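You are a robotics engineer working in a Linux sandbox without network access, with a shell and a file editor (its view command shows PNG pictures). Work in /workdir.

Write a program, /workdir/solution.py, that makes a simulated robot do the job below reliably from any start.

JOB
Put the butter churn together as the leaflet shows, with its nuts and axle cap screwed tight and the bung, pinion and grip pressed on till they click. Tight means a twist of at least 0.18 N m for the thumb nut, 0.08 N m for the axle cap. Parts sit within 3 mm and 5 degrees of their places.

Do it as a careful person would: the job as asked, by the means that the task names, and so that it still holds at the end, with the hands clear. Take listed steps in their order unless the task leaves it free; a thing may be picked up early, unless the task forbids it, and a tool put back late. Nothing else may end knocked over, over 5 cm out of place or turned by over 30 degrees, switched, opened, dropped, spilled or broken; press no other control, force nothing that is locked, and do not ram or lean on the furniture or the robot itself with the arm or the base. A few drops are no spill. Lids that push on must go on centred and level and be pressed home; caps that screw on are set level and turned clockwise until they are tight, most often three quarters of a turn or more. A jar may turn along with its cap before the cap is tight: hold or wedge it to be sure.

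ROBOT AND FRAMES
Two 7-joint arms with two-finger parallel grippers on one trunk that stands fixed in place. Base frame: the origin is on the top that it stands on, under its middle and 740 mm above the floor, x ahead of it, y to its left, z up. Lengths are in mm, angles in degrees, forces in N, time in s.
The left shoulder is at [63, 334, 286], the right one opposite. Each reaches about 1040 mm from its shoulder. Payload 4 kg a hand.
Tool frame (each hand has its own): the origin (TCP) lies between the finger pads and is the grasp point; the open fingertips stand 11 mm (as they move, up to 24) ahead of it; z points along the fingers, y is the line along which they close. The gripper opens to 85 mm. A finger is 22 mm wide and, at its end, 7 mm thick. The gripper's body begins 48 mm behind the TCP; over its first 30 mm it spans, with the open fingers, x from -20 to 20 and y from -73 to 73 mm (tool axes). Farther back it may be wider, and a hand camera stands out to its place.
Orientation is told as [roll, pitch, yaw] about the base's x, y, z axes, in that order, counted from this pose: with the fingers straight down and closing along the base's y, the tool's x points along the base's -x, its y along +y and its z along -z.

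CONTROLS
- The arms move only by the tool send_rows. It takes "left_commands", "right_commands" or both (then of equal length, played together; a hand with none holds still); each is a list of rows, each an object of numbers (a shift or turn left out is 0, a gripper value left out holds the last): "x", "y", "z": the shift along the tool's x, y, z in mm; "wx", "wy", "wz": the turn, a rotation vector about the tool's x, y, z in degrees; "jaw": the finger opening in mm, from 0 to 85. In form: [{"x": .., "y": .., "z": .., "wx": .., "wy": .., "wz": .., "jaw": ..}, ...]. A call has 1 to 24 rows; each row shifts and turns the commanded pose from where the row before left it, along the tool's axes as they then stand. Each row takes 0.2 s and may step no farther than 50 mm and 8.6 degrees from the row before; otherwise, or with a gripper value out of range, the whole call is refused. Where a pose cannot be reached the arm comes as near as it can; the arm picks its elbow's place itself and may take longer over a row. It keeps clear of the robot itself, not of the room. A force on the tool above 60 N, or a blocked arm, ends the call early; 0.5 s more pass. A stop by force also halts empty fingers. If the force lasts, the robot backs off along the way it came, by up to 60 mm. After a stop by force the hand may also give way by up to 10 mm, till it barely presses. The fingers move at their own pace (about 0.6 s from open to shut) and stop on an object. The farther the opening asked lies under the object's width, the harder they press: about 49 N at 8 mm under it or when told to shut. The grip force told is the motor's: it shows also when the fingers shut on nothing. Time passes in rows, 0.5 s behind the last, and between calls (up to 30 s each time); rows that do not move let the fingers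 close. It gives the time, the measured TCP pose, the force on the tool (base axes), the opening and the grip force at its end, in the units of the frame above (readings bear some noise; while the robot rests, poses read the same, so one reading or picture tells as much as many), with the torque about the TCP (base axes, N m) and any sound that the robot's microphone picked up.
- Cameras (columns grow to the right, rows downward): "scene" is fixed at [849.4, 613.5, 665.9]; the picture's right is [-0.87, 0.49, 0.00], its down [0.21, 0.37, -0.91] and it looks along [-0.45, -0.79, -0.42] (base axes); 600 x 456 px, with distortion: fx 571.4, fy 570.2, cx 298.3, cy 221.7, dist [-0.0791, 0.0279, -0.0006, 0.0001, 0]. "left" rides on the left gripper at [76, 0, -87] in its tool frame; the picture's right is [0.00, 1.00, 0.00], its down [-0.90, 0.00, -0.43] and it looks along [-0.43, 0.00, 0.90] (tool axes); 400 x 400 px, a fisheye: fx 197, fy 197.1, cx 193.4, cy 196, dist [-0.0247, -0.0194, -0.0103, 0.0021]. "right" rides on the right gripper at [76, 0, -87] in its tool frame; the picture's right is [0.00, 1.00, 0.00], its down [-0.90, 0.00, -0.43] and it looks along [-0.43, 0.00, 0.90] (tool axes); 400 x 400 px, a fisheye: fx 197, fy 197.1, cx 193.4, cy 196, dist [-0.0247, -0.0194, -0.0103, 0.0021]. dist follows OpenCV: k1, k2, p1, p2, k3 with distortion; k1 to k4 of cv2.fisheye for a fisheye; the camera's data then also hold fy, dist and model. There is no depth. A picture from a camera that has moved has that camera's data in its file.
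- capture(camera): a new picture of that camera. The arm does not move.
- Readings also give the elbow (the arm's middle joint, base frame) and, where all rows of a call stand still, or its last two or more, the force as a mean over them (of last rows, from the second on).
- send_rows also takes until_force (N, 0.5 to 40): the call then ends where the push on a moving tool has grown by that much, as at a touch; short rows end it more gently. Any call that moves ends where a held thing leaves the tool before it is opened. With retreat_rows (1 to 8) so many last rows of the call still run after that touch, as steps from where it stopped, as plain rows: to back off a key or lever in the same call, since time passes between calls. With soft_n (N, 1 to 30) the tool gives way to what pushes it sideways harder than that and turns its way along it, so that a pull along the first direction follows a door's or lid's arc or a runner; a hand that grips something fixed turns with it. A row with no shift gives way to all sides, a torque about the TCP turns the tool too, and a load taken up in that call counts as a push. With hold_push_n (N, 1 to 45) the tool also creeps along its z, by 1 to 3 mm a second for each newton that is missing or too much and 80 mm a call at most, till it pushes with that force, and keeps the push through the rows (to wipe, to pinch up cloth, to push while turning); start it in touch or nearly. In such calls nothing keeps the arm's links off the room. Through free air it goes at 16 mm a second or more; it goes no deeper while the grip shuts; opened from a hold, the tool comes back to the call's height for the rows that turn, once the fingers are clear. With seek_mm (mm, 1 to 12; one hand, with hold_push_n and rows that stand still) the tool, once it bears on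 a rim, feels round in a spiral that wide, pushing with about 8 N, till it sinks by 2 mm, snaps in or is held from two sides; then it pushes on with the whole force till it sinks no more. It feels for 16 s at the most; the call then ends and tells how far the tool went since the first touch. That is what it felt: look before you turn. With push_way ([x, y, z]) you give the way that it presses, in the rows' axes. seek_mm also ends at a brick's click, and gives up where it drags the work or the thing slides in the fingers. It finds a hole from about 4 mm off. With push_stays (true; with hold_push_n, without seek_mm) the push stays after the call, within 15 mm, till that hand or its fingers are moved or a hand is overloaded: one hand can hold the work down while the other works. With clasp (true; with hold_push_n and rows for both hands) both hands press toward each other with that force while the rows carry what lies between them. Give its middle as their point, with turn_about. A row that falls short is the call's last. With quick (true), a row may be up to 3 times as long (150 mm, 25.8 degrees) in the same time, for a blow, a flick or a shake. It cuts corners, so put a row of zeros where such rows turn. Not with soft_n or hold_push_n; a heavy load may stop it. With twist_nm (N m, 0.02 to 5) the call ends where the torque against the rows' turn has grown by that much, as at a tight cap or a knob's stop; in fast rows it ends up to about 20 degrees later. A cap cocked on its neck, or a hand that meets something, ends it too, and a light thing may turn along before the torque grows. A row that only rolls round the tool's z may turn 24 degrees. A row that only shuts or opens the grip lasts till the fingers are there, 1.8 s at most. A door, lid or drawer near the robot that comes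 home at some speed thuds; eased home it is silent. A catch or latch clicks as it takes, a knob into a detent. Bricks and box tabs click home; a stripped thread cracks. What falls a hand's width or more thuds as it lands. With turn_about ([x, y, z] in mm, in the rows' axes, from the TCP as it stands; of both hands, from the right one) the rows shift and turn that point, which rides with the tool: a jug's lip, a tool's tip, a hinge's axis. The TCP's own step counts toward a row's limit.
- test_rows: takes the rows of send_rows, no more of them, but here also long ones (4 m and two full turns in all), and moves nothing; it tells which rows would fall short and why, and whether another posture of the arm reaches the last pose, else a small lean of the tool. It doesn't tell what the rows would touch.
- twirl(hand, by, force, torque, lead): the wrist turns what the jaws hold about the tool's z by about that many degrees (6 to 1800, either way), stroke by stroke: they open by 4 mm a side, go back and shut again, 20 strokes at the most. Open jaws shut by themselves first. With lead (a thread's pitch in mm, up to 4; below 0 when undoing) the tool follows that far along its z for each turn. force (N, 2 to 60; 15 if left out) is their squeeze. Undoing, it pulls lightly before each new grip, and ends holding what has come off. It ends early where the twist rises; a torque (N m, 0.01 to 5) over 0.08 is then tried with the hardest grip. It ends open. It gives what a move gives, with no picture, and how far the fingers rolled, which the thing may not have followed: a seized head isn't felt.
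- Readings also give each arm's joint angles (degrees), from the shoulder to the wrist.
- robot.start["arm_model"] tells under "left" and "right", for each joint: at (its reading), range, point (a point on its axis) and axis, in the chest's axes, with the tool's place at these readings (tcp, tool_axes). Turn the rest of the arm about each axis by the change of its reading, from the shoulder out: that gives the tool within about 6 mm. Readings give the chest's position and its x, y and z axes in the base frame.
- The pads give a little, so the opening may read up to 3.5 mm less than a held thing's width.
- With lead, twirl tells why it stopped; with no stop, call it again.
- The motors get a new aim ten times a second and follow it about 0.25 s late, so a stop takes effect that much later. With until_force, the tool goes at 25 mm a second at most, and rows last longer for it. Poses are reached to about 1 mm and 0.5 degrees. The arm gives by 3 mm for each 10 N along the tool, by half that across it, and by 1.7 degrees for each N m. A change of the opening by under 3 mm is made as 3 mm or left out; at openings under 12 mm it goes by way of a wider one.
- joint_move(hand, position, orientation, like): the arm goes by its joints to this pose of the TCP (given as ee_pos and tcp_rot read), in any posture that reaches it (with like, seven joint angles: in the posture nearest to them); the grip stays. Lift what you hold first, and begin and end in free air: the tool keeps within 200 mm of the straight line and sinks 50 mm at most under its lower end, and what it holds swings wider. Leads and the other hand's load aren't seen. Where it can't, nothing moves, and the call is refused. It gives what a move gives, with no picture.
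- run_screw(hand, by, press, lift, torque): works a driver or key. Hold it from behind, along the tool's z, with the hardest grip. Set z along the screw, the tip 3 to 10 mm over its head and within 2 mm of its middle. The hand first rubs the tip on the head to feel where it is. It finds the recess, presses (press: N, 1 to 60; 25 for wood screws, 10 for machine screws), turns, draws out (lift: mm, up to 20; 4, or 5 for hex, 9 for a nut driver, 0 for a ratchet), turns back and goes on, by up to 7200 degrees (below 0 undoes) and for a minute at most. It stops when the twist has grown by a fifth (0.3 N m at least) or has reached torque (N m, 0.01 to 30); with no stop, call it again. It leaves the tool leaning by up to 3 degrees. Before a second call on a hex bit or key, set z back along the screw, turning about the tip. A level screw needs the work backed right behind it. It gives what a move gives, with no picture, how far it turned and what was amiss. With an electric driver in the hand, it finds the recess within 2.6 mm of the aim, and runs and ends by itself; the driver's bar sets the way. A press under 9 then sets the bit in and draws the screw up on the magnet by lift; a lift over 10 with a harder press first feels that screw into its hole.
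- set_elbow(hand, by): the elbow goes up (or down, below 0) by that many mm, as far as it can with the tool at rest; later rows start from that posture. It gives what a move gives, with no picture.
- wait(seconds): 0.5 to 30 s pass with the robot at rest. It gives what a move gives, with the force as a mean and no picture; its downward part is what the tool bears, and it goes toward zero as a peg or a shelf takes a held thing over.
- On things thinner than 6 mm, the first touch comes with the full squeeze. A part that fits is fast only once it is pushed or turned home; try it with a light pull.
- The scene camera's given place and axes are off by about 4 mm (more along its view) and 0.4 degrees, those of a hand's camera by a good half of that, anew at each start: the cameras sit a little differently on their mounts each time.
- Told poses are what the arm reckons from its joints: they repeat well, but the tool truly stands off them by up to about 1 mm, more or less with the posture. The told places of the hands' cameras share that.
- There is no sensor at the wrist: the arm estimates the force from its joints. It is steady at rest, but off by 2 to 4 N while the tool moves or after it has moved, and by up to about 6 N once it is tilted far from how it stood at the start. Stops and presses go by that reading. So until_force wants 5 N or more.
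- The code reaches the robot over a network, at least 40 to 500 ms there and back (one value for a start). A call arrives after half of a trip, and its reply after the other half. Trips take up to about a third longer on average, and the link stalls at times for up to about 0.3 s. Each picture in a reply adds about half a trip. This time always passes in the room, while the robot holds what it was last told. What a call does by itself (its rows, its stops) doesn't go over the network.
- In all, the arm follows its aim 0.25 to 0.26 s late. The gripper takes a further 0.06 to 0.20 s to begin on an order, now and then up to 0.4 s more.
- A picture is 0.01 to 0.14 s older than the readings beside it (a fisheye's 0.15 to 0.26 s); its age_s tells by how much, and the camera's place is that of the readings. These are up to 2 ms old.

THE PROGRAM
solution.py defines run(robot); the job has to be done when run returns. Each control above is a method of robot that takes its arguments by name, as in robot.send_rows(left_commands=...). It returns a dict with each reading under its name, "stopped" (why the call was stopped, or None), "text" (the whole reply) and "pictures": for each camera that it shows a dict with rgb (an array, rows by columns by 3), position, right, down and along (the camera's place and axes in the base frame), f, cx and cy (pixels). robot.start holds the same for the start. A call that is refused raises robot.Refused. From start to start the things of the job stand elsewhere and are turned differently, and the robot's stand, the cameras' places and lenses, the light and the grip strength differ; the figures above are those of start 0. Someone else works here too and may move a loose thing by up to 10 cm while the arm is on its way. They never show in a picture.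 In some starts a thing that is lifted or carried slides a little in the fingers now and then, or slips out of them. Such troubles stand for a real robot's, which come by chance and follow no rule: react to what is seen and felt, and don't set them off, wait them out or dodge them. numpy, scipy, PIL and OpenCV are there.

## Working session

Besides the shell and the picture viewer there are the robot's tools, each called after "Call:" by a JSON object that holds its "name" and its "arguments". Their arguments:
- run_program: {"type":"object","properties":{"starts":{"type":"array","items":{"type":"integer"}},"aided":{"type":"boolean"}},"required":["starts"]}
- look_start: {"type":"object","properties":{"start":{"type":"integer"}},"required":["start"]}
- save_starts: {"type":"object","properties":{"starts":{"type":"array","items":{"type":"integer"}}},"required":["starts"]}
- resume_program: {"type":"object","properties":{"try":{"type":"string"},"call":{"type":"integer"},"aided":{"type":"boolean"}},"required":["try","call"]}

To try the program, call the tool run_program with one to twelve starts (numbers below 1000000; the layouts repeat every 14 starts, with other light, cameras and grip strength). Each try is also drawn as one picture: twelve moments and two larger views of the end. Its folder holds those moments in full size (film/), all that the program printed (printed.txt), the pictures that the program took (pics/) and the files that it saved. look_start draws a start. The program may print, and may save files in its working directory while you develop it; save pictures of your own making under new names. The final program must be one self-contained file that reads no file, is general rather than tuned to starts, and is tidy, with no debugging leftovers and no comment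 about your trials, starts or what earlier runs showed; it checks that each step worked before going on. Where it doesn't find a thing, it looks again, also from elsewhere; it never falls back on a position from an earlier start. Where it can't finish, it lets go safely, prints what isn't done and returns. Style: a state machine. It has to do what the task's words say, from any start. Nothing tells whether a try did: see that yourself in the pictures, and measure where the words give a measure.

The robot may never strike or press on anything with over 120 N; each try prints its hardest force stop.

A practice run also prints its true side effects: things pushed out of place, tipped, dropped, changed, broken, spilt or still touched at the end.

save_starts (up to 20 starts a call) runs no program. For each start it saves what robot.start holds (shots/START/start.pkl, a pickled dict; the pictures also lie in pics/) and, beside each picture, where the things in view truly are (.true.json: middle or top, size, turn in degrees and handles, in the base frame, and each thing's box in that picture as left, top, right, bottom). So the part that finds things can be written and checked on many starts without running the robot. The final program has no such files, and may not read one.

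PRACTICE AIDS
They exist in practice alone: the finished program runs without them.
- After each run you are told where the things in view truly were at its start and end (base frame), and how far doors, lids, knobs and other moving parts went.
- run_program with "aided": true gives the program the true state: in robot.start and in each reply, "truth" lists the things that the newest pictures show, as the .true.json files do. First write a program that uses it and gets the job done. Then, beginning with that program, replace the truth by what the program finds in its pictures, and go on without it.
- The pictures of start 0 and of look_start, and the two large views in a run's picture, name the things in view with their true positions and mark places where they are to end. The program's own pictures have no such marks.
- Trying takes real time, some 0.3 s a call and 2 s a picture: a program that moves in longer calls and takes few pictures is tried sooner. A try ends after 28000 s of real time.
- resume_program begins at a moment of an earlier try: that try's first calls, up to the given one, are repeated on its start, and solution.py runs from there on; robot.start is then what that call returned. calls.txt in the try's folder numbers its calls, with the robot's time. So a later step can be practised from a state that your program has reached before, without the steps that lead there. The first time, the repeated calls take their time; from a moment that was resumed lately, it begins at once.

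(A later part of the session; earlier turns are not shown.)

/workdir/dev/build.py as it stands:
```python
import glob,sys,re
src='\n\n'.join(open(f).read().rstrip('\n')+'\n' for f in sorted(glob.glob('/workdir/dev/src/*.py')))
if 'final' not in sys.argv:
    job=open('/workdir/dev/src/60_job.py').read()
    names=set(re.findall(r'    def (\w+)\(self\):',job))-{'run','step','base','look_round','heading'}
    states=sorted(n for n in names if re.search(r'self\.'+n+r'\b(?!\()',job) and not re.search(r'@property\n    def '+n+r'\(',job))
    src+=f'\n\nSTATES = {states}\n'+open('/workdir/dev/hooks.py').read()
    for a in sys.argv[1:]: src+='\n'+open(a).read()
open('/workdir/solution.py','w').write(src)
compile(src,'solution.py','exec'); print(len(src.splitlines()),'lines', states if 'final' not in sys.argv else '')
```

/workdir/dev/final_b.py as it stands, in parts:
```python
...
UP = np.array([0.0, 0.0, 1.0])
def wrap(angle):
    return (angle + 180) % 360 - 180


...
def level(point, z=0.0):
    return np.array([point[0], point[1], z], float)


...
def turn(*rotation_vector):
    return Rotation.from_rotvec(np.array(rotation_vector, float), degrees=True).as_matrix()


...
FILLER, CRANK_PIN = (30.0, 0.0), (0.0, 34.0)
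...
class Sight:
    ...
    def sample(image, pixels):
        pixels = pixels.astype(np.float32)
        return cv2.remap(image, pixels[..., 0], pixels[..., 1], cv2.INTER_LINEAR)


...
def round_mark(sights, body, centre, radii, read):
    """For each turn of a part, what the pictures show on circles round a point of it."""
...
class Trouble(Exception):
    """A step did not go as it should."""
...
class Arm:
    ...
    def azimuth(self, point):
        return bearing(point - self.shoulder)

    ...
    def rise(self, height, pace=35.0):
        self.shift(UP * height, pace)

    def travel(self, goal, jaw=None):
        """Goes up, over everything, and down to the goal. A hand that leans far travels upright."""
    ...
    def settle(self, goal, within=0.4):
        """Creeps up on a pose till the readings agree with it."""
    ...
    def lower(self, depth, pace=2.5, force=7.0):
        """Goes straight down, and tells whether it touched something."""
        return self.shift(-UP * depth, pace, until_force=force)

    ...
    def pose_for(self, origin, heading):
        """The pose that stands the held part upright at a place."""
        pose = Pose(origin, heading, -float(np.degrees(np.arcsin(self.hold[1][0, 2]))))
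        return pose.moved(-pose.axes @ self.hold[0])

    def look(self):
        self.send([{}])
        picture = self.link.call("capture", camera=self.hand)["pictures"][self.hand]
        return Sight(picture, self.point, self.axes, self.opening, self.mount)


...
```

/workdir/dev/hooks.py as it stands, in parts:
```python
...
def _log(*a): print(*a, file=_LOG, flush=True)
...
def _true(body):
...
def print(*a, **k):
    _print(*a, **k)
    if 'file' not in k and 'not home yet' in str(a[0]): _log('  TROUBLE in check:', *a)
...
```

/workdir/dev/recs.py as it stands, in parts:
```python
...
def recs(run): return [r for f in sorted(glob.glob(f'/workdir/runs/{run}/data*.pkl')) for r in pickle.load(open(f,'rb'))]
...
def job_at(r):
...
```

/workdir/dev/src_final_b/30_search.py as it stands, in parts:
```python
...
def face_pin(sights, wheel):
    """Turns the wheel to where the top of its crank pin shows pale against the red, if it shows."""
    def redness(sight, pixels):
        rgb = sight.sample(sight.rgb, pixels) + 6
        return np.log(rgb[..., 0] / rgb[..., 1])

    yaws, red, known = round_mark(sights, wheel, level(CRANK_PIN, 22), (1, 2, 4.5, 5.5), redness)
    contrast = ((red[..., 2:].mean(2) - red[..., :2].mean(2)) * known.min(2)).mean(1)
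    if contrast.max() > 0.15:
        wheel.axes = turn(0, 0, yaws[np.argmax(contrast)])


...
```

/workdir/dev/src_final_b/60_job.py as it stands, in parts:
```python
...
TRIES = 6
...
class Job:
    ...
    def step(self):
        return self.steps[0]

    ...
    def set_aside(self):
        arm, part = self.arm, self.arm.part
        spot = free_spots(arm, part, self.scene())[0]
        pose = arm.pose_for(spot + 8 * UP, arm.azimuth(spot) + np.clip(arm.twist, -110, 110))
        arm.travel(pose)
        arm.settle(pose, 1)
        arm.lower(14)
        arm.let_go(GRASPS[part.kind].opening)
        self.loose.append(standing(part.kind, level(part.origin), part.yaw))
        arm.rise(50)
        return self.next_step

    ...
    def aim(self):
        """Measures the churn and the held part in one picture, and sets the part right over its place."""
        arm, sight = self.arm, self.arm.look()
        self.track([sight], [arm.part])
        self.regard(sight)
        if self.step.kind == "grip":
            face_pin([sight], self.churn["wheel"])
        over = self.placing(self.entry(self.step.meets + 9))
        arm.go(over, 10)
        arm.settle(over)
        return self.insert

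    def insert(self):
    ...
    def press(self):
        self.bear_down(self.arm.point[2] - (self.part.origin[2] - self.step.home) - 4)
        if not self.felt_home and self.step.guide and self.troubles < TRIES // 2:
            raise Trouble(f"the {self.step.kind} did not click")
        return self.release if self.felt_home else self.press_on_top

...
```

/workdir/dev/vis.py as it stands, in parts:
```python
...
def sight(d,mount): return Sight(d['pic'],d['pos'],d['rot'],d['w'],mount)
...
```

Call:
{"name": "run_program", "arguments": {"starts": [75,68], "aided": true}}

```text
start 75: the program ran to its end; ended at 1626 s after 683 calls; force stops 0; side effects: none; picture: runs/047_start75/film.png
truly, at the start (base frame, mm): churn base middle [210.0, -395.0, 96.0], turned 90.0 degrees; churn jar middle [81.0, -206.0, 48.0], turned 87.0 degrees; paddle dasher middle [109.0, -558.0, 85.0], turned 122.0 degrees; churn lid middle [215.0, -98.0, 13.0], turned 100.0 degrees; pillar middle [61.0, -707.0, 70.0], turned 77.0 degrees; pillar middle [72.0, -656.0, 70.0], turned 77.0 degrees; pillar middle [84.0, -605.0, 70.0], turned 77.0 degrees; gear bridge middle [262.0, -644.0, 10.0], turned 95.0 degrees; bearing bush middle [108.0, -690.0, 20.0], turned 77.0 degrees; gear wheel middle [288.0, -233.0, 12.0], turned 93.0 degrees; filler bung middle [119.0, -640.0, 20.0], turned 77.0 degrees; thumb nut middle [322.0, -525.0, 7.0], turned 87.0 degrees; thumb nut middle [326.0, -356.0, 7.0], turned 64.0 degrees; pinion middle [427.0, -414.0, 12.0], turned 83.0 degrees; axle cap middle [417.0, -327.0, 10.0], turned 103.0 degrees; crank grip middle [369.0, -252.0, 20.0], turned 78.0 degrees
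truly, at the end (base frame, mm): churn base middle [242.0, -386.0, 96.0], turned 80.0 degrees; churn jar middle [252.0, -388.0, 68.0], turned 144.0 degrees; paddle dasher middle [252.0, -389.0, 101.0], turned -156.0 degrees; churn lid middle [253.0, -388.0, 122.0], turned 80.0 degrees; pillar middle [187.0, -377.0, 80.0], turned 158.0 degrees; pillar middle [298.0, -332.0, 80.0], turned 156.0 degrees; pillar middle [277.0, -455.0, 80.0], turned 153.0 degrees; gear bridge middle [238.0, -385.0, 149.0], turned 80.0 degrees; bearing bush middle [252.0, -388.0, 149.0], turned 150.0 degrees; gear wheel middle [187.0, -377.0, 171.0], turned 80.0 degrees; filler bung middle [282.0, -394.0, 131.0], turned 107.0 degrees; thumb nut middle [298.0, -333.0, 157.0], turned 94.0 degrees; thumb nut middle [276.0, -455.0, 157.0], turned 40.0 degrees; pinion middle [252.0, -389.0, 171.0], turned 104.0 degrees; axle cap middle [187.0, -376.0, 188.0], turned 95.0 degrees; crank grip middle [193.0, -343.0, 187.0], turned 4.0 degrees

start 68: the program ran to its end; ended at 2069 s after 835 calls; force stops 0; side effects: none; picture: runs/047_start68/film.png
truly, at the start (base frame, mm): churn base middle [210.0, -395.0, 96.0], turned 90.0 degrees; churn jar middle [89.0, -208.0, 48.0], turned 100.0 degrees; paddle dasher middle [123.0, -554.0, 85.0], turned 113.0 degrees; churn lid middle [271.0, -105.0, 13.0], turned 105.0 degrees; pillar middle [51.0, -694.0, 70.0], turned 68.0 degrees; pillar middle [70.0, -645.0, 70.0], turned 68.0 degrees; pillar middle [90.0, -597.0, 70.0], turned 68.0 degrees; gear bridge middle [317.0, -599.0, 10.0], turned 78.0 degrees; bearing bush middle [100.0, -685.0, 20.0], turned 68.0 degrees; gear wheel middle [236.0, -240.0, 12.0],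 turned 86.0 degrees; filler bung middle [119.0, -637.0, 20.0], turned 68.0 degrees; thumb nut middle [427.0, -472.0, 7.0], turned 63.0 degrees; thumb nut middle [347.0, -456.0, 7.0], turned 64.0 degrees; pinion middle [340.0, -317.0, 12.0], turned 71.0 degrees; axle cap middle [352.0, -395.0, 10.0], turned 57.0 degrees; crank grip middle [403.0, -255.0, 20.0], turned 64.0 degrees
truly, at the end (base frame, mm): churn base middle [243.0, -404.0, 96.0], turned 99.0 degrees; churn jar middle [253.0, -404.0, 68.0], turned 176.0 degrees; paddle dasher middle [253.0, -404.0, 101.0], turned -151.0 degrees; churn lid middle [254.0, -403.0, 122.0], turned 98.0 degrees; pillar middle [188.0, -413.0, 80.0], turned 169.0 degrees; pillar middle [278.0, -335.0, 80.0], turned 164.0 degrees; pillar middle [298.0, -458.0, 80.0], turned 155.0 degrees; gear bridge middle [239.0, -405.0, 149.0], turned 99.0 degrees; bearing bush middle [253.0, -403.0, 149.0], turned 161.0 degrees; gear wheel middle [188.0, -413.0, 171.0], turned 100.0 degrees; filler bung middle [283.0, -399.0, 131.0], turned 115.0 degrees; thumb nut middle [278.0, -336.0, 157.0], turned 76.0 degrees; thumb nut middle [298.0, -458.0, 157.0], turned 44.0 degrees; pinion middle [253.0, -404.0, 171.0], turned 91.0 degrees; axle cap middle [188.0, -413.0, 188.0], turned 81.0 degrees; crank grip middle [183.0, -380.0, 187.0], turned 1.0 degrees
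press: the grip did not click
press: the grip did not click
press: the grip did not click
```

```bash
cd /workdir; cp dev/final_b.py solution.py; awk '/^next_step grip/{p=1} p' runs/047_start68/log.txt | grep -v "fit 0.* base\|search " | cut -c1-190 | sed 's/ q\[[^]]*\]//' | head -150
```

```text
next_step grip t=1818.2
choose grip t=1818.2
take grip t=1818.2
      . 1823.5 send_11  [ 404.6 -256.8  239.9] h-67.9 l0.1 F[ 2.  -1.8 -1.5] w35.2
      . 1825.7 send_2  [ 403.3 -256.2  239.9] h-67.9 l0.1 F[ 2.  -1.4 -1.2] w35.2
      . 1826.8 send_1  [ 403.3 -256.3  239.9] h-67.9 l0.1 F[ 2.1 -1.4 -1. ] w35.2
    look #92 
    fit 0.76/28 moved [0.2 0.1 0. ] grip [ 402.8 -254.4    0. ] y0.0 ERR [-0.2  0.6  0. ]
      . 1831.1 send_12  [ 402.3 -254.2  239.7] h12.4 l0.2 F[ 0.4  0.3 -0.1] w35.2
      . 1832.5 send_2  [ 402.3 -254.2  239.8] h12.2 l0.2 F[ 0.3  0.2 -0.2] w35.2
      . 1838.2 send_24 {'until_force': 10} [ 403.4 -254.1  120. ] h12.2 l-0.1 F[ 1.1 -1.3  2.2] w35.2
      . 1840.8 send_8 {'until_force': 10} [ 402.8 -254.    79.8] h12.2 l-0.1 F[ 0.9 -0.9  1.8] w35.2
      . 1841.9 send_1  [ 403.  -254.    79.9] h12.2 l-0.2 F[ 0.7 -0.9  1.5] w35.2
    look #93 
    fit 0.78/57 moved [-0.2  0.   0. ] grip [ 401.9 -255.9    0. ] y0.0 ERR [-1.1 -0.9  0. ]
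    fit 0.69/85 moved [-0.2  0.1  0. ] grip [ 402.  -255.8    0. ] y0.0 ERR [-1.  -0.8  0. ]
    fit 0.69/85 moved [0.1 0.1 0. ] grip [ 402.  -255.8    0. ] y0.0 ERR [-1.  -0.8  0. ]
      . 1843.8 send_1  [ 402.3 -254.9   79.7] h12.2 l-0.2 F[ 1.1 -1.2 -0.3] w35.2
      . 1846.2 send_7 {'until_force': 10} [ 402.2 -254.8   47.1] h12.2 l-0.1 F[ 2.3 -1.3  1. ] w35.2
      . 1847.4 send_1  [ 401.9 -256.3   45.3] h11.7 l0.3 F[ 2.1 -0.3  1.5] w35.2
      . 1849.0 send_1  [ 401.8 -256.1   45.3] h11.7 l0.1 F[2.5 0.5 0.5] w19.6
      . 1850.7 send_4  [ 402.3 -256.9   69.9] h11.7 l0.2 F[ 1.9 -0.2  0.2] w19.6
carry grip t=1850.7
      . 1854.7 send_15  [ 181.5 -380.5  259.1] h-40.5 l-0.1 F[ 1.   0.  -1.4] w19.6
      . 1856.0 send_2  [ 181.  -381.3  251.2] h-41.2 l0.4 F[ 0.1 -0.6  0.2] w19.6
aim grip t=1856.0
      . 1857.2 send_1  [ 180.9 -381.3  251.3] h-41.2 l0.4 F[ 0.  -0.5  0.2] w19.6
    look #94 grip [ 181.  -381.2  206. ] y-52.9 ERR [-1.   0.8 -0. ] TILT 1
    fit 0.74/53 moved [-0.1  0.1  0. ] grip [ 180.9 -381.1  206. ] y-52.9 ERR [-1.1  0.9 -0. ] TILT 1
      . 1859.3 send_2  [ 181.4 -380.5  236.2] h-41.2 l0.1 F[-0.7 -0.2 -0.9] w19.6
      . 1860.5 send_1  [ 181.6 -380.8  237.6] h-40.7 l-0.1 F[-1.5 -0.3 -0.9] w19.6
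      . 1861.9 send_1  [ 182.4 -380.   237.3] h-41.2 l-0.1 F[-2.1 -0.4 -0.2] w19.6
      . 1863.1 send_1  [ 181.4 -380.5  237.3] h-41.2 l-0.1 F[-0.8  0.  -0.7] w19.6
      . 1864.2 send_1  [ 181.6 -380.6  237.3] h-40.7 l0.4 F[-0.7  1.  -0.7] w19.6
      . 1865.4 send_1  [ 182.5 -379.8  237.2] h-41.2 l-0.1 F[-0.7  0.1 -0.3] w19.6
      . 1866.5 send_1  [ 181.8 -380.8  237.4] h-41.1 l0.5 F[-0.1 -0.5 -0.9] w19.6
      . 1867.8 send_1  [ 181.5 -380.6  237.2] h-40.7 l-0.1 F[ 0.   0.8 -1.4] w19.6
insert grip t=1867.8
      . 1870.4 send_8 {'until_force': 7.0} [ 181.8 -380.   218. ] h-40.7 l-0.1 F[ 0.4 -0.9  0.7] w19.6
      . 1871.6 send_1  [ 181.8 -380.1  217.9] h-41.2 l0.4 F[-0.9 -1.2  0.1] w19.6
      . 1872.8 send_1  [ 182.4 -379.9  217.9] h-41.1 l-0.1 F[-0.8 -0.8  0.2] w19.6
      . 1874.7 send_4 {'until_force': 7.0} [ 182.3 -379.4  213. ] h-41.2 l-0.1 F[-0.2  0.4  0.4] w19.2 stopped in row 4 (right hand): 
press grip t=1874.7
      . 1876.1 send_2  [ 182.8 -379.8  212.7] h-41.2 l0.0 F[-0.5  2.8  4.5] w19.2
      . 1877.4 send_2  [ 182.9 -379.4  212.3] h-41.2 l-0.2 F[-1.1  2.9  7.6] w19.2
      . 1878.8 send_2  [ 182.6 -379.2  211.9] h-41.2 l-0.2 F[-0.5  5.  10.5] w19.2
      . 1880.2 send_2  [ 182.6 -378.8  211.5] h-41.2 l-0.1 F[-1.9  7.6 14.6] w19.2
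      . 1881.6 send_2  [ 182.7 -378.8  211.4] h-41.2 l-0.1 F[-2.5  7.8 17.4] w19.2
      . 1883.0 send_2  [ 183.3 -378.6  211.1] h-41.2 l-0.1 F[-3.   7.9 19.9] w19.2
      . 1884.3 send_2  [ 183.3 -378.9  210. ] h-41.2 l-0.2 F[-2.   6.3 21.7] w19.2
      . 1885.7 send_2  [ 183.4 -379.2  209. ] h-41.2 l-0.3 F[-2.3  6.  23.4] w19.2
      . 1887.1 send_2  [ 183.6 -379.2  207.7] h-41.1 l-0.3 F[-0.8  8.  23.7] w19.2
      . 1888.5 send_2  [ 183.3 -379.7  208.7] h-41.2 l-0.1 F[1.2 2.3 2.9] w19.2
  TROUBLE in press: the grip did not click
recover grip t=1888.5
carry grip t=1888.5
      . 1890.7 send_6  [ 182.3 -379.9  248.8] h-41.2 l-0.1 F[ 0.  -0.9 -1.1] w19.2
aim grip t=1890.7
      . 1891.9 send_1  [ 182.3 -379.8  248.6] h-41.2 l-0.1 F[ 0. -1. -1.] w19.2
    look #95 grip [ 182.5 -380.   203.3] y-52.9 ERR [ 0.5  0.  -3.7] TILT 1
    fit 0.27/52 moved [ 0.3 -0.3  0. ] grip [ 182.8 -380.2  203.3] y-52.9 ERR [ 0.8 -0.2 -3.7] TILT 1
      . 1894.0 send_2  [ 181.2 -380.8  237.8] h-40.7 l0.4 F[-0.7 -0.3  1.6] w19.2
      . 1895.3 send_1  [ 182.1 -380.2  238. ] h-40.7 l-0.1 F[-0.2 -0.1  0. ] w19.2
      . 1896.5 send_1  [ 181.9 -380.1  236.6] h-41.1 l-0.1 F[0.  0.3 1. ] w19.2
insert grip t=1896.5
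      . 1899.1 send_8 {'until_force': 7.0} [ 181.4 -380.5  218.7] h-41.2 l0.0 F[-0.2 -0.4  0.1] w19.2
      . 1900.4 send_1  [ 182.1 -380.1  218.3] h-40.8 l0.3 F[ 0.8 -2.1 -0.2] w19.2
      . 1902.2 send_4 {'until_force': 7.0} [ 182.  -380.2  209.8] h-40.9 l0.2 F[-1.   1.1  0.8] w19.2
press grip t=1902.2
      . 1903.6 send_2  [ 182.2 -380.   209. ] h-40.9 l0.2 F[-1.3  1.7  4.1] w19.2
      . 1904.9 send_2  [ 182.3 -379.9  208.6] h-40.9 l0.2 F[-1.7  2.2  6.6] w19.2
      . 1906.3 send_2  [ 182.4 -379.6  208.5] h-40.9 l0.2 F[-2.5  2.4 10.2] w19.2
      . 1907.6 send_2  [ 182.5 -379.5  208.4] h-40.9 l0.1 F[-3.4  3.1 13.1] w19.2
      . 1909.0 send_2  [ 182.5 -379.5  208.3] h-40.9 l0.0 F[-2.9  5.9 18.9] w19.2
      . 1910.3 send_2  [ 182.6 -379.6  209. ] h-40.8 l0.2 F[-1.6  1.6  2.5] w19.2
  TROUBLE in press: the grip did not click
recover grip t=1910.3
carry grip t=1910.3
      . 1912.5 send_6  [ 182.3 -379.7  250.3] h-40.9 l0.2 F[ 0.3  0.2 -2.3] w19.2
aim grip t=1912.5
      . 1913.7 send_1  [ 182.2 -379.6  250. ] h-40.9 l0.2 F[ 0.1  0.2 -2.4] w19.2
    look #96 grip [ 182.6 -379.8  204.7] y-52.6 ERR [ 0.6 -0.8 -4.3] TILT 1
    fit 0.28/51 moved [ 0.3 -0.2  0. ] grip [ 182.8 -380.   204.7] y-52.6 ERR [ 0.8 -1.  -4.3] TILT 1
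      . 1915.8 send_2  [ 180.4 -380.8  237.1] h-40.9 l0.2 F[1.  0.1 0.4] w19.2
      . 1917.0 send_1  [ 180.5 -380.9  237.4] h-40.9 l0.2 F[1.1 0.2 0.4] w19.2
      . 1918.1 send_1  [ 181.4 -380.2  237.4] h-40.9 l0.2 F[ 0.9  0.2 -0.2] w19.2
      . 1919.3 send_1  [ 180.4 -380.5  237.3] h-40.9 l0.0 F[ 2.1 -0.5 -1. ] w19.2
insert grip t=1919.3
      . 1921.9 send_8 {'until_force': 7.0} [ 180.2 -380.5  216.9] h-40.9 l0.0 F[ 0.5 -1.2  0.2] w19.2
      . 1923.0 send_1  [ 180.8 -380.   217.4] h-40.9 l0.0 F[ 0.1 -0.9  0.7] w19.2
      . 1924.2 send_1  [ 181.6 -379.6  217.5] h-40.9 l-0.1 F[-0.2 -1.2 -0.1] w19.2
      . 1926.0 send_4 {'until_force': 7.0} [ 181.9 -379.7  209.4] h-40.9 l-0.1 F[1.3 0.2 1.5] w19.2
press grip t=1926.0
      . 1927.4 send_2  [ 182.1 -379.7  208.6] h-40.9 l-0.2 F[1.4 1.  4. ] w19.2
      . 1928.8 send_2  [ 182.2 -379.7  208.3] h-40.9 l-0.2 F[0.8 1.3 5. ] w19.2
      . 1930.2 send_2  [ 182.3 -379.6  208.1] h-40.9 l-0.2 F[-0.5  2.8 11.1] w19.2
      . 1931.4 send_1  [ 182.4 -379.7  208.5] h-40.9 l-0.2 F[1.3 1.2 2.9] w19.2
  TROUBLE in press: the grip did not click
recover grip t=1931.4
set_aside grip t=1931.4
      . 1934.2 send_9  [ 218.8 -569.3  258.8] h-56.3 l0.1 F[ 0.3  1.8 -0.6] w19.2
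      . 1937.5 send_10  [ 219.6 -568.2   53.8] h-56.3 l0.2 F[-0.3 -0.1  0.7] w19.2
      . 1938.6 send_1  [ 219.4 -569.7   53.5] h-56.3 l0.2 F[0.8 0.7 0.5] w19.2
      . 1940.8 send_6 {'until_force': 7.0} [ 219.1 -569.4   41.2] h-56.3 l0.2 F[-0.2  0.4  4.3] w19.2
      . 1942.7 send_1  [ 219.1 -569.4   41.2] h-56.3 l0.2 F[ 0.4 -0.1  0.4] w35.6
      . 1944.1 send_2  [ 219.2 -569.2   90.1] h-56.3 l0.1 F[ 0.2 -0.6 -1.6] w35.6
next_step grip t=1944.1
choose grip t=1944.1
take grip t=1944.1
      . 1948.3 send_16  [ 219.9 -570.3  240.5] h23.5 l0.0 F[ 0.6 -0.7 -1.6] w35.6
      . 1949.7 send_2  [ 218.7 -570.8  239.9] h23.7 l0.0 F[-0.4  1.4 -1.2] w35.6
      . 1950.8 send_1  [ 218.8 -570.8  239.7] h23.7 l0.0 F[-0.3  1.4 -1.1] w35.6
    look #97 
    fit 0.59/27 moved [-0.4 -0.3  0. ] grip [ 219.  -570.3    0. ] y-68.0 ERR [ 1.  -2.3  0. ]
      . 1954.9 send_12  [ 218.7 -570.6  239.3] h-56.5 l0.0 F[-0.6 -0.7  0.6] w35.6
      . 1956.3 send_2  [ 219.3 -570.3  240.5] h-56.3 l0.0 F[-0.3 -1.9 -0.1] w35.6
      . 1962.1 send_24 {'until_force': 10} [ 219.3 -570.1  120. ] h-56.3 l0.1 F[-0.7  0.   1.7] w35.6
      . 1964.7 send_8 {'until_force': 10} [ 220.1 -569.7   80.3] h-56.3 l0.1 F[-0.9 -0.6 -0.5] w35.6
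      . 1965.8 send_1  [ 220.1 -569.8   80.6] h-56.3 l0.0 F[-0.7 -0.6 -0.5] w35.6
    look #98 
    fit 0.74/57 moved [-0.3 -0.2  0. ] grip [ 217.3 -568.3    0. ] y-68.0 ERR [-0.7 -0.3  0. ]
    fit 0.62/84 moved [-0.1 -0.2  0. ] grip [ 217.4 -568.5    0. ] y-68.0 ERR [-0.6 -0.5  0. ]
    fit 0.61/84 moved [ 0.1 -0.2  0. ] grip [ 217.4 -568.5    0. ] y-68.0 ERR [-0.6 -0.5  0. ]
      . 1967.8 send_1  [ 216.6 -568.4   80.3] h-56.3 l0.0 F[-0.2 -0.6  0.2] w35.6
      . 1970.1 send_7 {'until_force': 10} [ 216.7 -568.6   46.9] h-56.3 l0.1 F[-0.7 -0.9  1.1] w35.6
      . 1971.3 send_1  [ 217.6 -568.2   44.8] h-56.3 l0.1 F[-0.3 -0.7  0.6] w35.6
      . 1973.0 send_1  [ 217.4 -568.7   45.3] h-56.3 l0.0 F[-0.2 -0.8  1. ] w19.2
      . 1974.7 send_4  [ 217.5 -568.9   70.3] h-56.3 l0.0 F[ 0.4 -0.7 -3.2] w19.2
carry grip t=1974.7
      . 1978.3 send_13  [ 181.6 -379.4  260.1] h-40.9 l-0.3 F[ 1.3 -1.5  1.3] w19.2
      . 1979.7 send_2  [ 180.8 -381.3  250.2] h-41.0 l0.3 F[ 1.3 -1.3  0.3] w19.2
aim grip t=1979.7
      . 1980.8 send_1  [ 181.  -381.4  250.3] h-41.0 l0.3 F[ 1.3 -1.3  0.3] w19.2
    look #99 grip [ 180.7 -381.1  205. ] y-52.7 ERR [-0.3  0.9  0. ] TILT 1
    fit 0.47/53 moved [ 0.4 -0.3  0. ] grip [ 181.1 -381.4  205. ] y-52.7 ERR [0.1 0.6 0. ] TILT 1
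      . 1983.0 send_2  [ 180.7 -381.   237. ] h-41.0 l-0.2 F[ 2.1 -0.2 -0.7] w19.2
      . 1984.2 send_1  [ 181.9 -380.9  237.5] h-41.0 l-0.2 F[ 0.7 -0.7 -0.8] w19.2
      . 1985.4 send_1  [ 181.2 -380.   237.3] h-41.0 l-0.3 F[ 1.4 -1.3 -0.7] w19.2
      . 1986.5 send_1  [ 180.5 -380.7  237.4] h-41.0 l0.3 F[ 0.9 -1.1 -0.2] w19.2
      . 1987.7 send_1  [ 180.5 -380.7  237.4] h-41.0 l0.2 F[ 0.9 -1.2 -0.4] w19.2
      . 1988.9 send_1  [ 182.  -380.7  237.2] h-41.0 l0.1 F[ 0.6 -0.4 -0.9] w19.2
      . 1990.0 send_1  [ 181.3 -380.2  237.2] h-41.0 l0.1 F[ 0.7  0.2 -0.5] w19.2
      . 1991.2 send_1  [ 180.4 -380.6  237.1] h-41.0 l0.0 F[ 2.3  0.9 -1. ] w19.2
insert grip t=1991.2
      . 1993.7 send_8 {'until_force': 7.0} [ 181.  -380.2  225.2] h-41.0 l0.0 F[-0.8 -0.4  0.3] w19.2 stopped in row 7 (right hand): 
      . 1994.9 send_1  [ 181.3 -380.7  225.4] h-41.0 l0.1 F[-1.1  1.2  0.9] w19.2
      . 1996.0 send_1  [ 182.3 -380.1  225.4] h-41.0 l-0.3 F[-0.3 -1.1 -0.2] w19.2
      . 1997.2 send_1  [ 182.3 -380.2  225.4] h-41.0 l0.1 F[0.1 0.1 0.6] w19.2
      . 1999.8 send_7 {'until_force': 7.0} [ 181.8 -379.4  213. ] h-41.0 l0.1 F[-0.3  0.4  2.2] w19.2 stopped in row 7 (right hand): 
press grip t=1999.8
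```

```bash
cd /workdir; awk '/^press grip t=1999/{p=1} p' runs/047_start68/log.txt | grep -v "fit 0.* base\|search " | cut -c1-170 | sed 's/ q\[[^]]*\]//' | head -60; grep -c "^press_on_top" runs/04[47]*/log.txt; grep -h "^press_on_top" runs/0[2-4]*/log.txt | awk '{print $2}' | sort | uniq -c; cat dev/recs.py
```

```text
press grip t=1999.8
      . 2001.1 send_2  [ 182.2 -379.5  212.8] h-41.0 l0.2 F[-1.8  2.7  6.7] w19.2
      . 2002.5 send_2  [ 181.9 -379.5  212.6] h-41.0 l0.0 F[-0.3  3.9  8.9] w19.2
      . 2003.9 send_2  [ 182.3 -379.3  212.5] h-41.1 l0.1 F[-2.8  4.9 13.1] w19.2
      . 2005.3 send_2  [ 182.1 -379.3  212.5] h-41.0 l-0.1 F[-2.1  5.8 17.9] w19.2
      . 2006.6 send_2  [ 182.3 -379.3  212.1] h-41.0 l0.1 F[-3.1  7.6 20.4] w19.2
      . 2008.0 send_2  [ 182.6 -379.1  211.5] h-41.0 l-0.1 F[-2.8  6.1 22.6] w19.2
      . 2009.3 send_2  [ 183.  -379.2  210.5] h-41.0 l-0.1 F[-3.2  6.  23.2] w19.2
      . 2010.7 send_2  [ 183.3 -379.4  208.7] h-41.0 l-0.1 F[-2.7  5.2 23.1] w19.2
      . 2012.0 send_2  [ 183.8 -379.7  207.6] h-41.0 l-0.1 F[-3.2  5.6 23. ] w19.2
      . 2013.4 send_2  [ 183.1 -379.9  208.7] h-41.0 l-0.2 F[ 1.  -0.4  2.8] w19.2
press_on_top grip t=2013.4
      . 2015.2 send_1  [ 183.1 -379.9  209. ] h-41.0 l-0.2 F[-0.4 -0.9 -1.6] w35.6
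      . 2017.0 send_4  [ 181.6 -380.5  239. ] h-40.9 l0.2 F[ 0.  -0.1 -1.8] w35.6
      . 2018.6 send_1  [ 181.7 -380.5  238.9] h-41.0 l0.2 F[ 0.3  0.2 -2.2] w0.0
      . 2019.8 send_1  [ 181.6 -380.3  240. ] h-41.0 l0.2 F[ 0.6 -0.2 -1.6] w0.0
      . 2021.0 send_1  [ 182.6 -379.7  239.8] h-41.0 l0.2 F[ 0.5 -0.8 -0.9] w0.0
      . 2022.1 send_1  [ 182.7 -380.5  239.8] h-41.0 l-0.3 F[ 1.2  0.  -1.4] w0.0
      . 2024.3 send_5 {'until_force': 7.0} [ 183.2 -380.   232.1] h-41.0 l-0.3 F[ 1.2 -0.3 -0.4] w0.0 stopped in row 5 (right hand): 
      . 2025.7 send_2  [ 183.1 -380.5  231.2] h-41.0 l-0.3 F[0.7 1.  3.5] w0.0
      . 2027.0 send_2  [ 183.4 -380.5  230.9] h-41.0 l-0.3 F[-0.5  1.3  7.1] w0.0
      . 2028.4 send_2  [ 183.  -380.6  230.7] h-40.9 l-0.4 F[0.2 1.4 9.5] w0.0
      . 2029.8 send_2  [ 183.5 -380.7  230.7] h-41.0 l-0.3 F[-1.2  2.  12.8] w0.0
      . 2031.2 send_2  [ 183.1 -379.6  229.9] h-40.9 l-0.4 F[-1.   4.3 16.2] w0.0 heard: snap
      . 2032.6 send_2  [ 182.6 -380.1  230.3] h-41.0 l-0.3 F[0.6 1.7 3.2] w0.0
release grip t=2032.6
      . 2034.5 send_1  [ 182.7 -380.1  230.6] h-41.0 l-0.3 F[ 0.5 -0.2 -1.1] w34.8
      . 2035.7 send_1  [ 182.6 -380.   239. ] h-40.9 l-0.4 F[ 0.8  1.  -0.9] w34.8
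check grip t=2035.7
      . 2037.9 send_6  [ 189.3 -383.6  239. ] h-77.2 l0.2 F[-0.1 -0.3 -2.4] w60.0
      . 2039.3 send_2  [ 190.  -382.8  239.9] h-77.1 l0.2 F[-1.   0.2 -3. ] w60.0
      . 2040.4 send_1  [ 190.  -382.8  239.8] h-77.1 l0.2 F[-1.1  0.1 -2.9] w60.0
    look #100 
      . 2045.2 send_16  [ 189.9 -382.7  240.4] h32.6 l0.2 F[-0.3  0.6 -2.4] w60.0
      . 2046.6 send_2  [ 189.1 -383.6  240.6] h32.4 l0.2 F[ 0.1  0.4 -2.1] w60.0
      . 2047.8 send_1  [ 189.1 -383.5  240.6] h32.4 l0.2 F[-0.1  0.4 -2.1] w60.0
    look #101 
    fit 0.58/88 moved [0.3 0.2 0. ] grip [ 182.8 -381.1  167. ] y9.0 ERR [-0.2 -1.1  0. ]
    fit 0.00/0 moved [0. 0. 0.] dasher [ 253.3 -404.9   26. ] y9.3 ERR [ 0.3 -0.9 -0. ]
    fit 0.70/287 moved [-0. -0.  0.] lid [ 253.8 -404.4  109. ] y4.5 ERR [-0.2 -1.4 -0. ] dy-3.5
    fit 0.59/338 moved [0.1 0.3 0. ] wheel [ 188.6 -414.2  159. ] y11.1 ERR [ 0.6 -1.2 -0. ] dy1.1
next_step  t=2047.8
review  t=2047.8
      . 2050.5 send_3  [ 254.7 -404.7  239.3] h34.2 l-0.2 F[-1.1  0.4 -0.3] w60.0
      . 2051.9 send_2  [ 253.3 -403.4  240.2] h34.2 l0.2 F[-0.4 -0.4 -0.2] w60.0
      . 2053.1 send_1  [ 253.3 -403.5  240.2] h34.2 l0.2 F[-0.4 -0.4 -0.4] w60.0
    look #102 
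      . 2057.9 send_16  [ 254.1 -404.7  239.9] h-76.3 l0.2 F[ 0.   1.7 -0.7] w60.0
      . 2059.3 send_2  [ 254.1 -404.6  240. ] h-76.2 l0.2 F[-0.1  1.5 -0.7] w60.0
      . 2060.5 send_1  [ 254.1 -404.6  240. ] h-76.2 l0.2 F[-0.1  1.3 -0.7] w60.0
    look #103 
    fit 0.69/347 moved [0.3 0.3 0. ] lid [ 253.9 -403.7  109. ] y6.2 ERR [-0.1 -0.7  0. ] dy-1.8
    fit 0.70/101 moved [-0.3 -0.4  0. ] bung [ 283.6 -399.7  122. ] y8.9 ERR [ 0.6 -0.7  0. ]
finish  t=2060.5
      . 2063.3 send_1  [ 254.1 -404.5  240. ] h-76.2 l-0.3 F[ 0.   1.1 -0.1] w76.0
      . 2066.9 send_9  [ 251.2 -619.5  330.3] h-54.7 l0.3 F[-0.5 -0.3 -1.3] w76.0
      . 2068.3 send_2  [ 250.1 -620.3  329.4] h-55.2 l-0.2 F[ 0.2 -0.1 -1.2] w76.0
FINAL base 243.0 -404.0 0.0 99.0 0
FINAL jar 253.0 -404.0 20.0 176.0 0
FINAL dasher 253.0 -404.0 26.0 -151.0 0
runs/044_start1000/log.txt:0
runs/044_start1001/log.txt:0
runs/044_start1014/log.txt:0
runs/044_start1017/log.txt:0
runs/044_start1026/log.txt:0
runs/044_start1029/log.txt:0
runs/044_start1042/log.txt:0
runs/044_start1045/log.txt:0
runs/044_start1054/log.txt:0
runs/044_start1056/log.txt:0
runs/044_start1059/log.txt:0
runs/044_start1067/log.txt:0
runs/047_start68/log.txt:1
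runs/047_start75/log.txt:0
      1 grip
import sys; sys.path.insert(0,'/workdir/dev')
from replay import *
def recs(run): return [r for f in sorted(glob.glob(f'/workdir/runs/{run}/data*.pkl')) for r in pickle.load(open(f,'rb'))]
def crop(r,point,half=40,size=300):
    s=sight(r,r['mount']); c=s.pixels(np.array(point,float)); k=size/(2*half)
    M=np.array([[k,0,size/2-k*c[0]],[0,k,size/2-k*c[1]]]); return cv2.warpAffine(s.picture['rgb'],M,(size,size),flags=cv2.INTER_CUBIC)
def sheet(ims,cols,out='/workdir/pics/m.png'):
    ims=list(ims)
    while len(ims)%cols: ims.append(np.zeros_like(ims[0]))
    cv2.imwrite(out,np.vstack([np.hstack(ims[i:i+cols]) for i in range(0,len(ims),cols)])[...,::-1])
def job_at(r):
    j=Job.__new__(Job); j.steps=list(LEAFLET)[len(LEAFLET)-r['left']:]; j.dismissed=[]; j.blocked=[]; j.troubles=1; j.loose=[]; j.churn={}
    done=LEAFLET[:len(LEAFLET)-r['left']]
    for k,o,a in r['scene']:
        b=Body(k,o.copy(),a.copy(),SHAPES[k])
        if k=='base' or (k in WITH_PLAY and any(s.kind==k for s in done)): j.churn[k]=b
        else: j.loose.append(b)
    for s in done:
        if s.kind not in WITH_PLAY: j.base.solids+=tuple(x.shifted(*s.spot,s.home) for x in SHAPES[s.kind])
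    return j
```

```bash
cd /workdir; cat dev/replay.py | head -30; cat > dev/pinstats.py <<'E'
from recs import *
def contrast(sights, wheel):
    def redness(sight, pixels):
        rgb = sight.sample(sight.rgb, pixels) + 6
        return np.log(rgb[..., 0] / rgb[..., 1])
    yaws, red, known = round_mark(sights, wheel, level(CRANK_PIN, 22), (1, 2, 4.5, 5.5), redness)
    return yaws,((red[..., 2:].mean(2) - red[..., :2].mean(2)) * known.min(2)).mean(1)
for d in sorted(glob.glob('/workdir/runs/04[47]_*')):
    R=recs(d.split('/')[-1]); out=[]
    groups=[[r] for r in R if r['tag']=='aim' and r['kind']=='grip'][:1]+[[r for r in R if r['tag']=='check' and r['kind']=='cap'][-2:]]
    for g in groups:
        if not g: continue
        r=g[0]; w=job_at(r).churn['wheel']; t=[t for t in r['truth'] if t['name']=='gear wheel']
        if not t: continue
        ty=t[0]['yaw']-90
        y,c=contrast([sight(x,x['mount']) for x in g],w); i=c.argmax(); far=abs(wrap(y-ty))>20
        out.append(f"{r['tag']}: best {c[i]:.2f} err {wrap(y[i]-ty):5.1f} elsewhere {c[far].max():.2f} believed err {wrap(w.yaw-ty):5.1f}")
    print(d[-9:],' | '.join(out))
E
cd dev; python3 pinstats.py
```

```text
import sys; sys.path.insert(0,'/workdir/dev')
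from vis import *
import json,os
for _f in sorted(glob.glob('/workdir/dev/src/[4-6]*.py')): exec(compile(open(_f).read(),_f,'exec'),sys.modules['vis'].__dict__)
from vis import *
from PIL import Image
def load(run,n,opening=85,mount=None):
    f=glob.glob(f'/workdir/runs/{run}/pics/{n:03d}_[lr]*.json')[0]; p=json.load(open(f)); p['rgb']=np.array(Image.open(f[:-5]+'.png').convert('RGB'))
    C=Rotation.from_matrix(np.array([p[k] for k in ('right','down','along')]).T).as_matrix()
    a=np.arctan2(0.43,0.90); L=np.array([[0,1,0],[-np.cos(a),0,-np.sin(a)],[-np.sin(a),0,np.cos(a)]]).T
    A=C@L.T; o=np.array(p['position'])-A@[76,0,-87]
    return Sight(p,o,A,opening,np.zeros(6) if mount is None else mount)
def numbers(run): return sorted({int(os.path.basename(f).split('_')[0]) for f in glob.glob(f'/workdir/runs/{run}/pics/*.json')}-{0})
def surveyed(run):
    j=Job.__new__(Job); j.loose=[]; j.churn={}; j.steps=list(LEAFLET); j.dismissed=[]; mount=np.zeros(6)
    S=[load(run,n,85,mount) for n in numbers(run)[:6]]
    for kind in ('base','wheel','bridge'): j.locate(kind,S[:5])
    j.churn['base']=j.loose.pop(0); j.calibrate(S)
    return j,S,mount
start1000 aim: best 0.56 err  -1.0 elsewhere 0.02 believed err  -2.0 | check: best 0.50 err  -0.5 elsewhere 0.01 believed err  -1.8
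start1001 aim: best 0.57 err  -0.5 elsewhere 0.04 believed err   0.9 | check: best 0.52 err   0.0 elsewhere 0.04 believed err   1.6
start1014 aim: best 0.65 err   0.5 elsewhere 0.05 believed err   2.7 | check: best 0.45 err   0.0 elsewhere 0.04 believed err   2.3
start1017 aim: best 0.48 err  -1.5 elsewhere 0.04 believed err   1.7 | check: best 0.45 err   0.0 elsewhere 0.02 believed err   1.7
start1026 aim: best 0.49 err  -0.5 elsewhere 0.04 believed err   2.7 | check: best 0.51 err  -0.5 elsewhere 0.07 believed err   1.7
start1029 aim: best 0.54 err  -0.5 elsewhere 0.06 believed err   2.5 | check: best 0.44 err  -0.5 elsewhere 0.03 believed err   2.4
start1042 aim: best 0.54 err   0.0 elsewhere 0.03 believed err  -0.6 | check: best 0.49 err  -1.0 elsewhere 0.01 believed err  -0.3
start1045 aim: best 0.46 err  -0.5 elsewhere 0.02 believed err   0.6 | check: best 0.44 err   0.0 elsewhere 0.03 believed err   0.2
start1054 aim: best 0.47 err   0.0 elsewhere 0.04 believed err   1.2 | check: best 0.52 err  -0.5 elsewhere 0.04 believed err   0.8
start1056 aim: best 0.49 err  -1.0 elsewhere 0.03 believed err  -1.0 | check: best 0.45 err   0.5 elsewhere 0.01 believed err   1.1
start1059 
start1067 aim: best 0.52 err  -0.5 elsewhere 0.04 believed err  -1.7 | check: best 0.45 err   0.5 elsewhere 0.01 believed err  -1.2
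7_start68 aim: best 0.51 err  -0.5 elsewhere 0.03 believed err   1.1 | check: best 0.46 err   0.5 elsewhere 0.06 believed err   1.0
7_start75 aim: best 0.54 err  -1.0 elsewhere 0.03 believed err   1.1 | check: best 0.42 err  -0.5 elsewhere 0.02 believed err   2.1
```

```bash
cd /workdir; python3 - <<'E'
import sys
sys.path.insert(0,'/workdir/dev'); from sub import sub
sub('30_search.py','''    """Turns the wheel to where the top of its crank pin shows pale against the red, if it shows."""''',
'''    """Turns the wheel to where the top of its crank pin shows pale against the red, and tells whether it shows."""''')
sub('30_search.py','''    if contrast.max() > 0.15:
        wheel.axes = turn(0, 0, yaws[np.argmax(contrast)])
''','''    shows = contrast.max() > 0.15
    if shows:
        wheel.axes = turn(0, 0, yaws[np.argmax(contrast)])
    return shows
''')
sub('60_job.py','''        if self.step.kind == "grip":
            face_pin([sight], self.churn["wheel"])
''','''        if self.step.kind == "grip" and not face_pin([sight], self.churn["wheel"]):
            arm.rise(60)
            if not face_pin([arm.look()], self.churn["wheel"]):
                raise Trouble("the crank pin is not to be seen")
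''')
sub('60_job.py','''        if not self.felt_home and self.step.guide and self.troubles < TRIES // 2:
            raise Trouble(f"the {self.step.kind} did not click")
''','')
sub('60_job.py','''        pose = arm.pose_for(spot + 8 * UP, arm.azimuth(spot) + np.clip(arm.twist, -110, 110))
        arm.travel(pose)
        arm.settle(pose, 1)
        arm.lower(14)
''','''        pose = arm.pose_for(spot + 14 * UP, arm.azimuth(spot) + np.clip(arm.twist, -110, 110))
        arm.travel(pose)
        arm.settle(pose, 1)
        arm.lower(28)
''')
E
python3 dev/build.py dev/midjob.py; awk '$2>1812 && $2<1825' runs/047_start68/calls.txt
```

```text
1874 lines ['aim', 'carry', 'check', 'choose', 'find', 'finish', 'insert', 'inspect', 'make_room', 'next_step', 'pick_up', 'press', 'press_on_top', 'pull_base', 'recover', 'regrip', 'release', 'review', 'screw', 'set_aside', 'stand_up', 'survey', 'take', 'thread_jar', 'turn_lid']
678 1815.7 s send_rows
679 1817.0 s send_rows
680 1818.2 s send_rows
681 1818.7 s capture
682 1823.5 s send_rows
```

```bash
cd /workdir; cat > dev/hidepin.py <<'E'
_fp = face_pin; _N = [0]
def face_pin(sights, wheel):
    r = _fp(sights, wheel); _log('    face_pin', r, _true(wheel))
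    if _STATE[0] == 'aim':
        _N[0] += 1
        if _N[0] == 1: return False
    return r
E
python3 dev/build.py dev/midjob.py dev/hidepin.py
```

```text
1882 lines ['aim', 'carry', 'check', 'choose', 'find', 'finish', 'insert', 'inspect', 'make_room', 'next_step', 'pick_up', 'press', 'press_on_top', 'pull_base', 'recover', 'regrip', 'release', 'review', 'screw', 'set_aside', 'stand_up', 'survey', 'take', 'thread_jar', 'turn_lid']
```

Call:
{"name": "resume_program", "arguments": {"try": "047_start68", "call": 680, "aided": true}}

```text
start 68: the program ran to its end; ended at 2027 s after 114 calls; force stops 0; side effects: none; picture: runs/048_start68/film.png
truly, at the start (base frame, mm): churn base middle [210.0, -395.0, 96.0], turned 90.0 degrees; churn jar middle [89.0, -208.0, 48.0], turned 100.0 degrees; paddle dasher middle [123.0, -554.0, 85.0], turned 113.0 degrees; churn lid middle [271.0, -105.0, 13.0], turned 105.0 degrees; pillar middle [51.0, -694.0, 70.0], turned 68.0 degrees; pillar middle [70.0, -645.0, 70.0], turned 68.0 degrees; pillar middle [90.0, -597.0, 70.0], turned 68.0 degrees; gear bridge middle [317.0, -599.0, 10.0], turned 78.0 degrees; bearing bush middle [100.0, -685.0, 20.0], turned 68.0 degrees; gear wheel middle [236.0, -240.0, 12.0], turned 86.0 degrees; filler bung middle [119.0, -637.0, 20.0], turned 68.0 degrees; thumb nut middle [427.0, -472.0, 7.0], turned 63.0 degrees; thumb nut middle [347.0, -456.0, 7.0], turned 64.0 degrees; pinion middle [340.0, -317.0, 12.0], turned 71.0 degrees; axle cap middle [352.0, -395.0, 10.0], turned 57.0 degrees; crank grip middle [403.0, -255.0, 20.0], turned 64.0 degrees
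truly, at the end (base frame, mm): churn base middle [243.0, -404.0, 96.0], turned 99.0 degrees; churn jar middle [253.0, -404.0, 68.0], turned 176.0 degrees; paddle dasher middle [253.0, -404.0, 101.0], turned -148.0 degrees; churn lid middle [254.0, -403.0, 122.0], turned 98.0 degrees; pillar middle [188.0, -413.0, 80.0], turned 169.0 degrees; pillar middle [278.0, -335.0, 80.0], turned 164.0 degrees; pillar middle [298.0, -458.0, 80.0], turned 155.0 degrees; gear bridge middle [239.0, -405.0, 149.0], turned 99.0 degrees; gear wheel middle [188.0, -413.0, 171.0], turned 99.0 degrees; filler bung middle [283.0, -399.0, 131.0], turned 115.0 degrees; thumb nut middle [278.0, -335.0, 157.0], turned 76.0 degrees; thumb nut middle [298.0, -458.0, 157.0], turned 44.0 degrees; pinion middle [253.0, -403.0, 171.0], turned 94.0 degrees; axle cap middle [188.0, -413.0, 188.0], turned 81.0 degrees; crank grip middle [183.0, -380.0, 187.0], turned 4.0 degrees; loop handle middle [350.0, 4.0, 82.0], turned 90.0 degrees
```

```bash
cd /workdir; awk '/^carry grip/{p=1} p' runs/048_start68/log.txt | grep -v "fit 0.* base\|search " | cut -c1-150 | sed 's/ q\[[^]]*\]//' | head -60; grep -c joint0 runs/04[78]*/log.txt
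```

```text
carry grip t=1967.6
      . 1971.6 send_15  [ 182.6 -380.8  259.8] h-40.8 l0.5 F[ 0.9 -1.2  0.4] w19.6
      . 1973.0 send_2  [ 182.9 -381.6  249.9] h-40.7 l0.0 F[-0.6 -0.2  0.8] w19.6
aim grip t=1973.0
      . 1974.2 send_1  [ 183.2 -381.4  250. ] h-40.7 l0.0 F[-0.4  0.   0.9] w19.6
    look #15 grip [ 183.2 -381.4  204.7] y-53.2 ERR [0.2 0.6 0.7]
    fit 0.67/54 moved [ 0.4 -0.3  0. ] grip [ 183.5 -381.7  204.7] y-53.2 ERR [0.5 0.3 0.7]
    face_pin True wheel [ 190.5 -413.9  159. ] y12.5 ERR [ 2.5 -0.9  0. ] dy1.5
      . 1976.3 send_2  [ 182.9 -380.8  310.4] h-40.7 l0.0 F[-1.2 -1.5 -0.8] w19.6
      . 1977.5 send_1  [ 183.  -380.9  310.1] h-40.7 l0.0 F[-1.5 -1.5 -0.6] w19.6
    look #16 grip [ 183.3 -381.2  264.8] y-53.2 ERR [-0.7 -0.2 -0.2]
    face_pin True wheel [ 190.5 -413.9  159. ] y13.0 ERR [ 2.5 -0.9  0. ] dy2.0
      . 1980.8 send_8  [ 182.6 -380.7  237. ] h-40.7 l0.1 F[-0.3 -0.2 -1.8] w19.6
insert grip t=1980.8
      . 1983.3 send_8 {'until_force': 7.0} [ 182.7 -381.3  223.7] h-40.7 l0.0 F[ 1.2 -0.6 -1.4] w19.2 stopped in row 8 (right h
      . 1984.5 send_1  [ 183.8 -380.6  225.1] h-40.6 l0.0 F[ 1.4 -1.9 -1.7] w19.2
      . 1985.7 send_1  [ 183.1 -380.2  223.7] h-41.2 l0.4 F[ 1.9 -3.5  0.3] w19.2
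      . 1986.9 send_1  [ 182.6 -380.   223.7] h-40.6 l0.2 F[ 1.8 -4.7  0.1] w19.2
      . 1988.0 send_1  [ 183.4 -379.7  223.6] h-40.6 l0.3 F[ 1.  -4.2  0.4] w19.2
      . 1990.3 send_6 {'until_force': 7.0} [ 183.2 -379.6  213.6] h-40.7 l0.4 F[-1.4 -1.2  2.6] w19.2 stopped in row 6 (right h
press grip t=1990.3
      . 1991.6 send_2  [ 183.8 -379.6  213.4] h-41.1 l0.3 F[-1.8  0.3  6.8] w19.2
      . 1993.0 send_2  [ 184.  -379.5  213.3] h-41.1 l0.3 F[-2.5  1.   9.9] w19.2
      . 1994.4 send_2  [ 183.9 -379.5  213. ] h-41.1 l0.2 F[-2.4  2.9 12.2] w19.2
      . 1995.7 send_2  [ 183.6 -379.1  212.4] h-41.2 l0.2 F[-3.2  3.8 14.8] w19.2
      . 1997.1 send_2  [ 183.6 -379.   212.2] h-41.1 l0.2 F[-3.6  3.8 17.8] w19.2
      . 1998.4 send_2  [ 183.9 -378.8  211.8] h-41.2 l0.2 F[-4.5  3.5 20.8] w19.2
      . 1999.8 send_2  [ 184.1 -378.9  211.4] h-41.1 l0.3 F[-4.9  3.7 23.4] w19.2
      . 2001.2 send_2  [ 184.5 -379.3  209.9] h-41.1 l0.3 F[-4.8  3.8 24. ] w19.2
      . 2002.6 send_2  [ 184.4 -378.7  208.5] h-41.1 l0.3 F[-4.   4.7 23.2] w19.2 heard: snap
      . 2004.0 send_2  [ 184.  -378.9  209.4] h-41.1 l0.4 F[0.5 1.4 2. ] w19.2
release grip t=2004.0
      . 2005.4 send_1  [ 182.9 -379.7  208.1] h-41.1 l0.3 F[-0.4  0.2  0. ] w34.8
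      . 2006.9 send_3  [ 183.1 -379.   240.3] h-41.1 l0.3 F[-0.2 -0.3 -0.5] w34.8
check grip t=2006.9
      . 2009.2 send_6  [ 189.4 -383.1  240. ] h-76.9 l0.1 F[ 0.2  0.6 -1.1] w60.8
      . 2010.5 send_2  [ 190.  -382.5  240.1] h-77.2 l-0.4 F[-0.4  0.  -0.8] w60.8
      . 2011.7 send_1  [ 190.  -382.5  240. ] h-77.2 l-0.4 F[-0.4  0.  -1. ] w60.8
    look #17 
      . 2016.6 send_16  [ 190.  -382.6  239.9] h32.9 l-0.3 F[ 0.8 -0.6 -3.3] w60.8
      . 2018.0 send_2  [ 190.2 -382.4  239.9] h32.9 l0.2 F[ 0.  -0.9 -2.5] w60.8
      . 2019.1 send_1  [ 190.2 -382.4  239.9] h32.9 l0.2 F[-0.1 -0.6 -2.6] w60.8
    look #18 
    fit 0.63/89 moved [-0.3 -0.5  0. ] grip [ 183.3 -380.7  167. ] y9.2 ERR [ 0.3 -0.7  0. ]
    fit 0.00/0 moved [0. 0. 0.] dasher [ 253.5 -402.5   26. ] y8.9
    fit 0.75/289 moved [ 0.8 -1.3  0. ] lid [ 254.3 -403.7  109. ] y5.2 ERR [ 0.3 -0.7  0. ] dy-2.8
    fit 0.60/331 moved [-1.9 -0.1  0. ] wheel [ 189.  -414.1  159. ] y13.0 ERR [ 1.  -1.1  0. ] dy4.0
next_step  t=2019.1
finish  t=2019.1
      . 2021.6 send_1  [ 190.2 -382.4  239.9] h32.9 l0.2 F[-0.1 -0.8 -2.6] w76.8
      . 2025.3 send_13  [ 249.7 -620.7  328.9] h-54.8 l0.1 F[-0.9  1.2 -1.3] w76.8
      . 2026.6 send_2  [ 250.6 -619.7  330.6] h-55.2 l0.0 F[-1.8  0.6 -0.7] w76.8
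END 2026.6 left 0
runs/047_start68/log.txt:1
runs/047_start75/log.txt:1
runs/048_start68/log.txt:0
```

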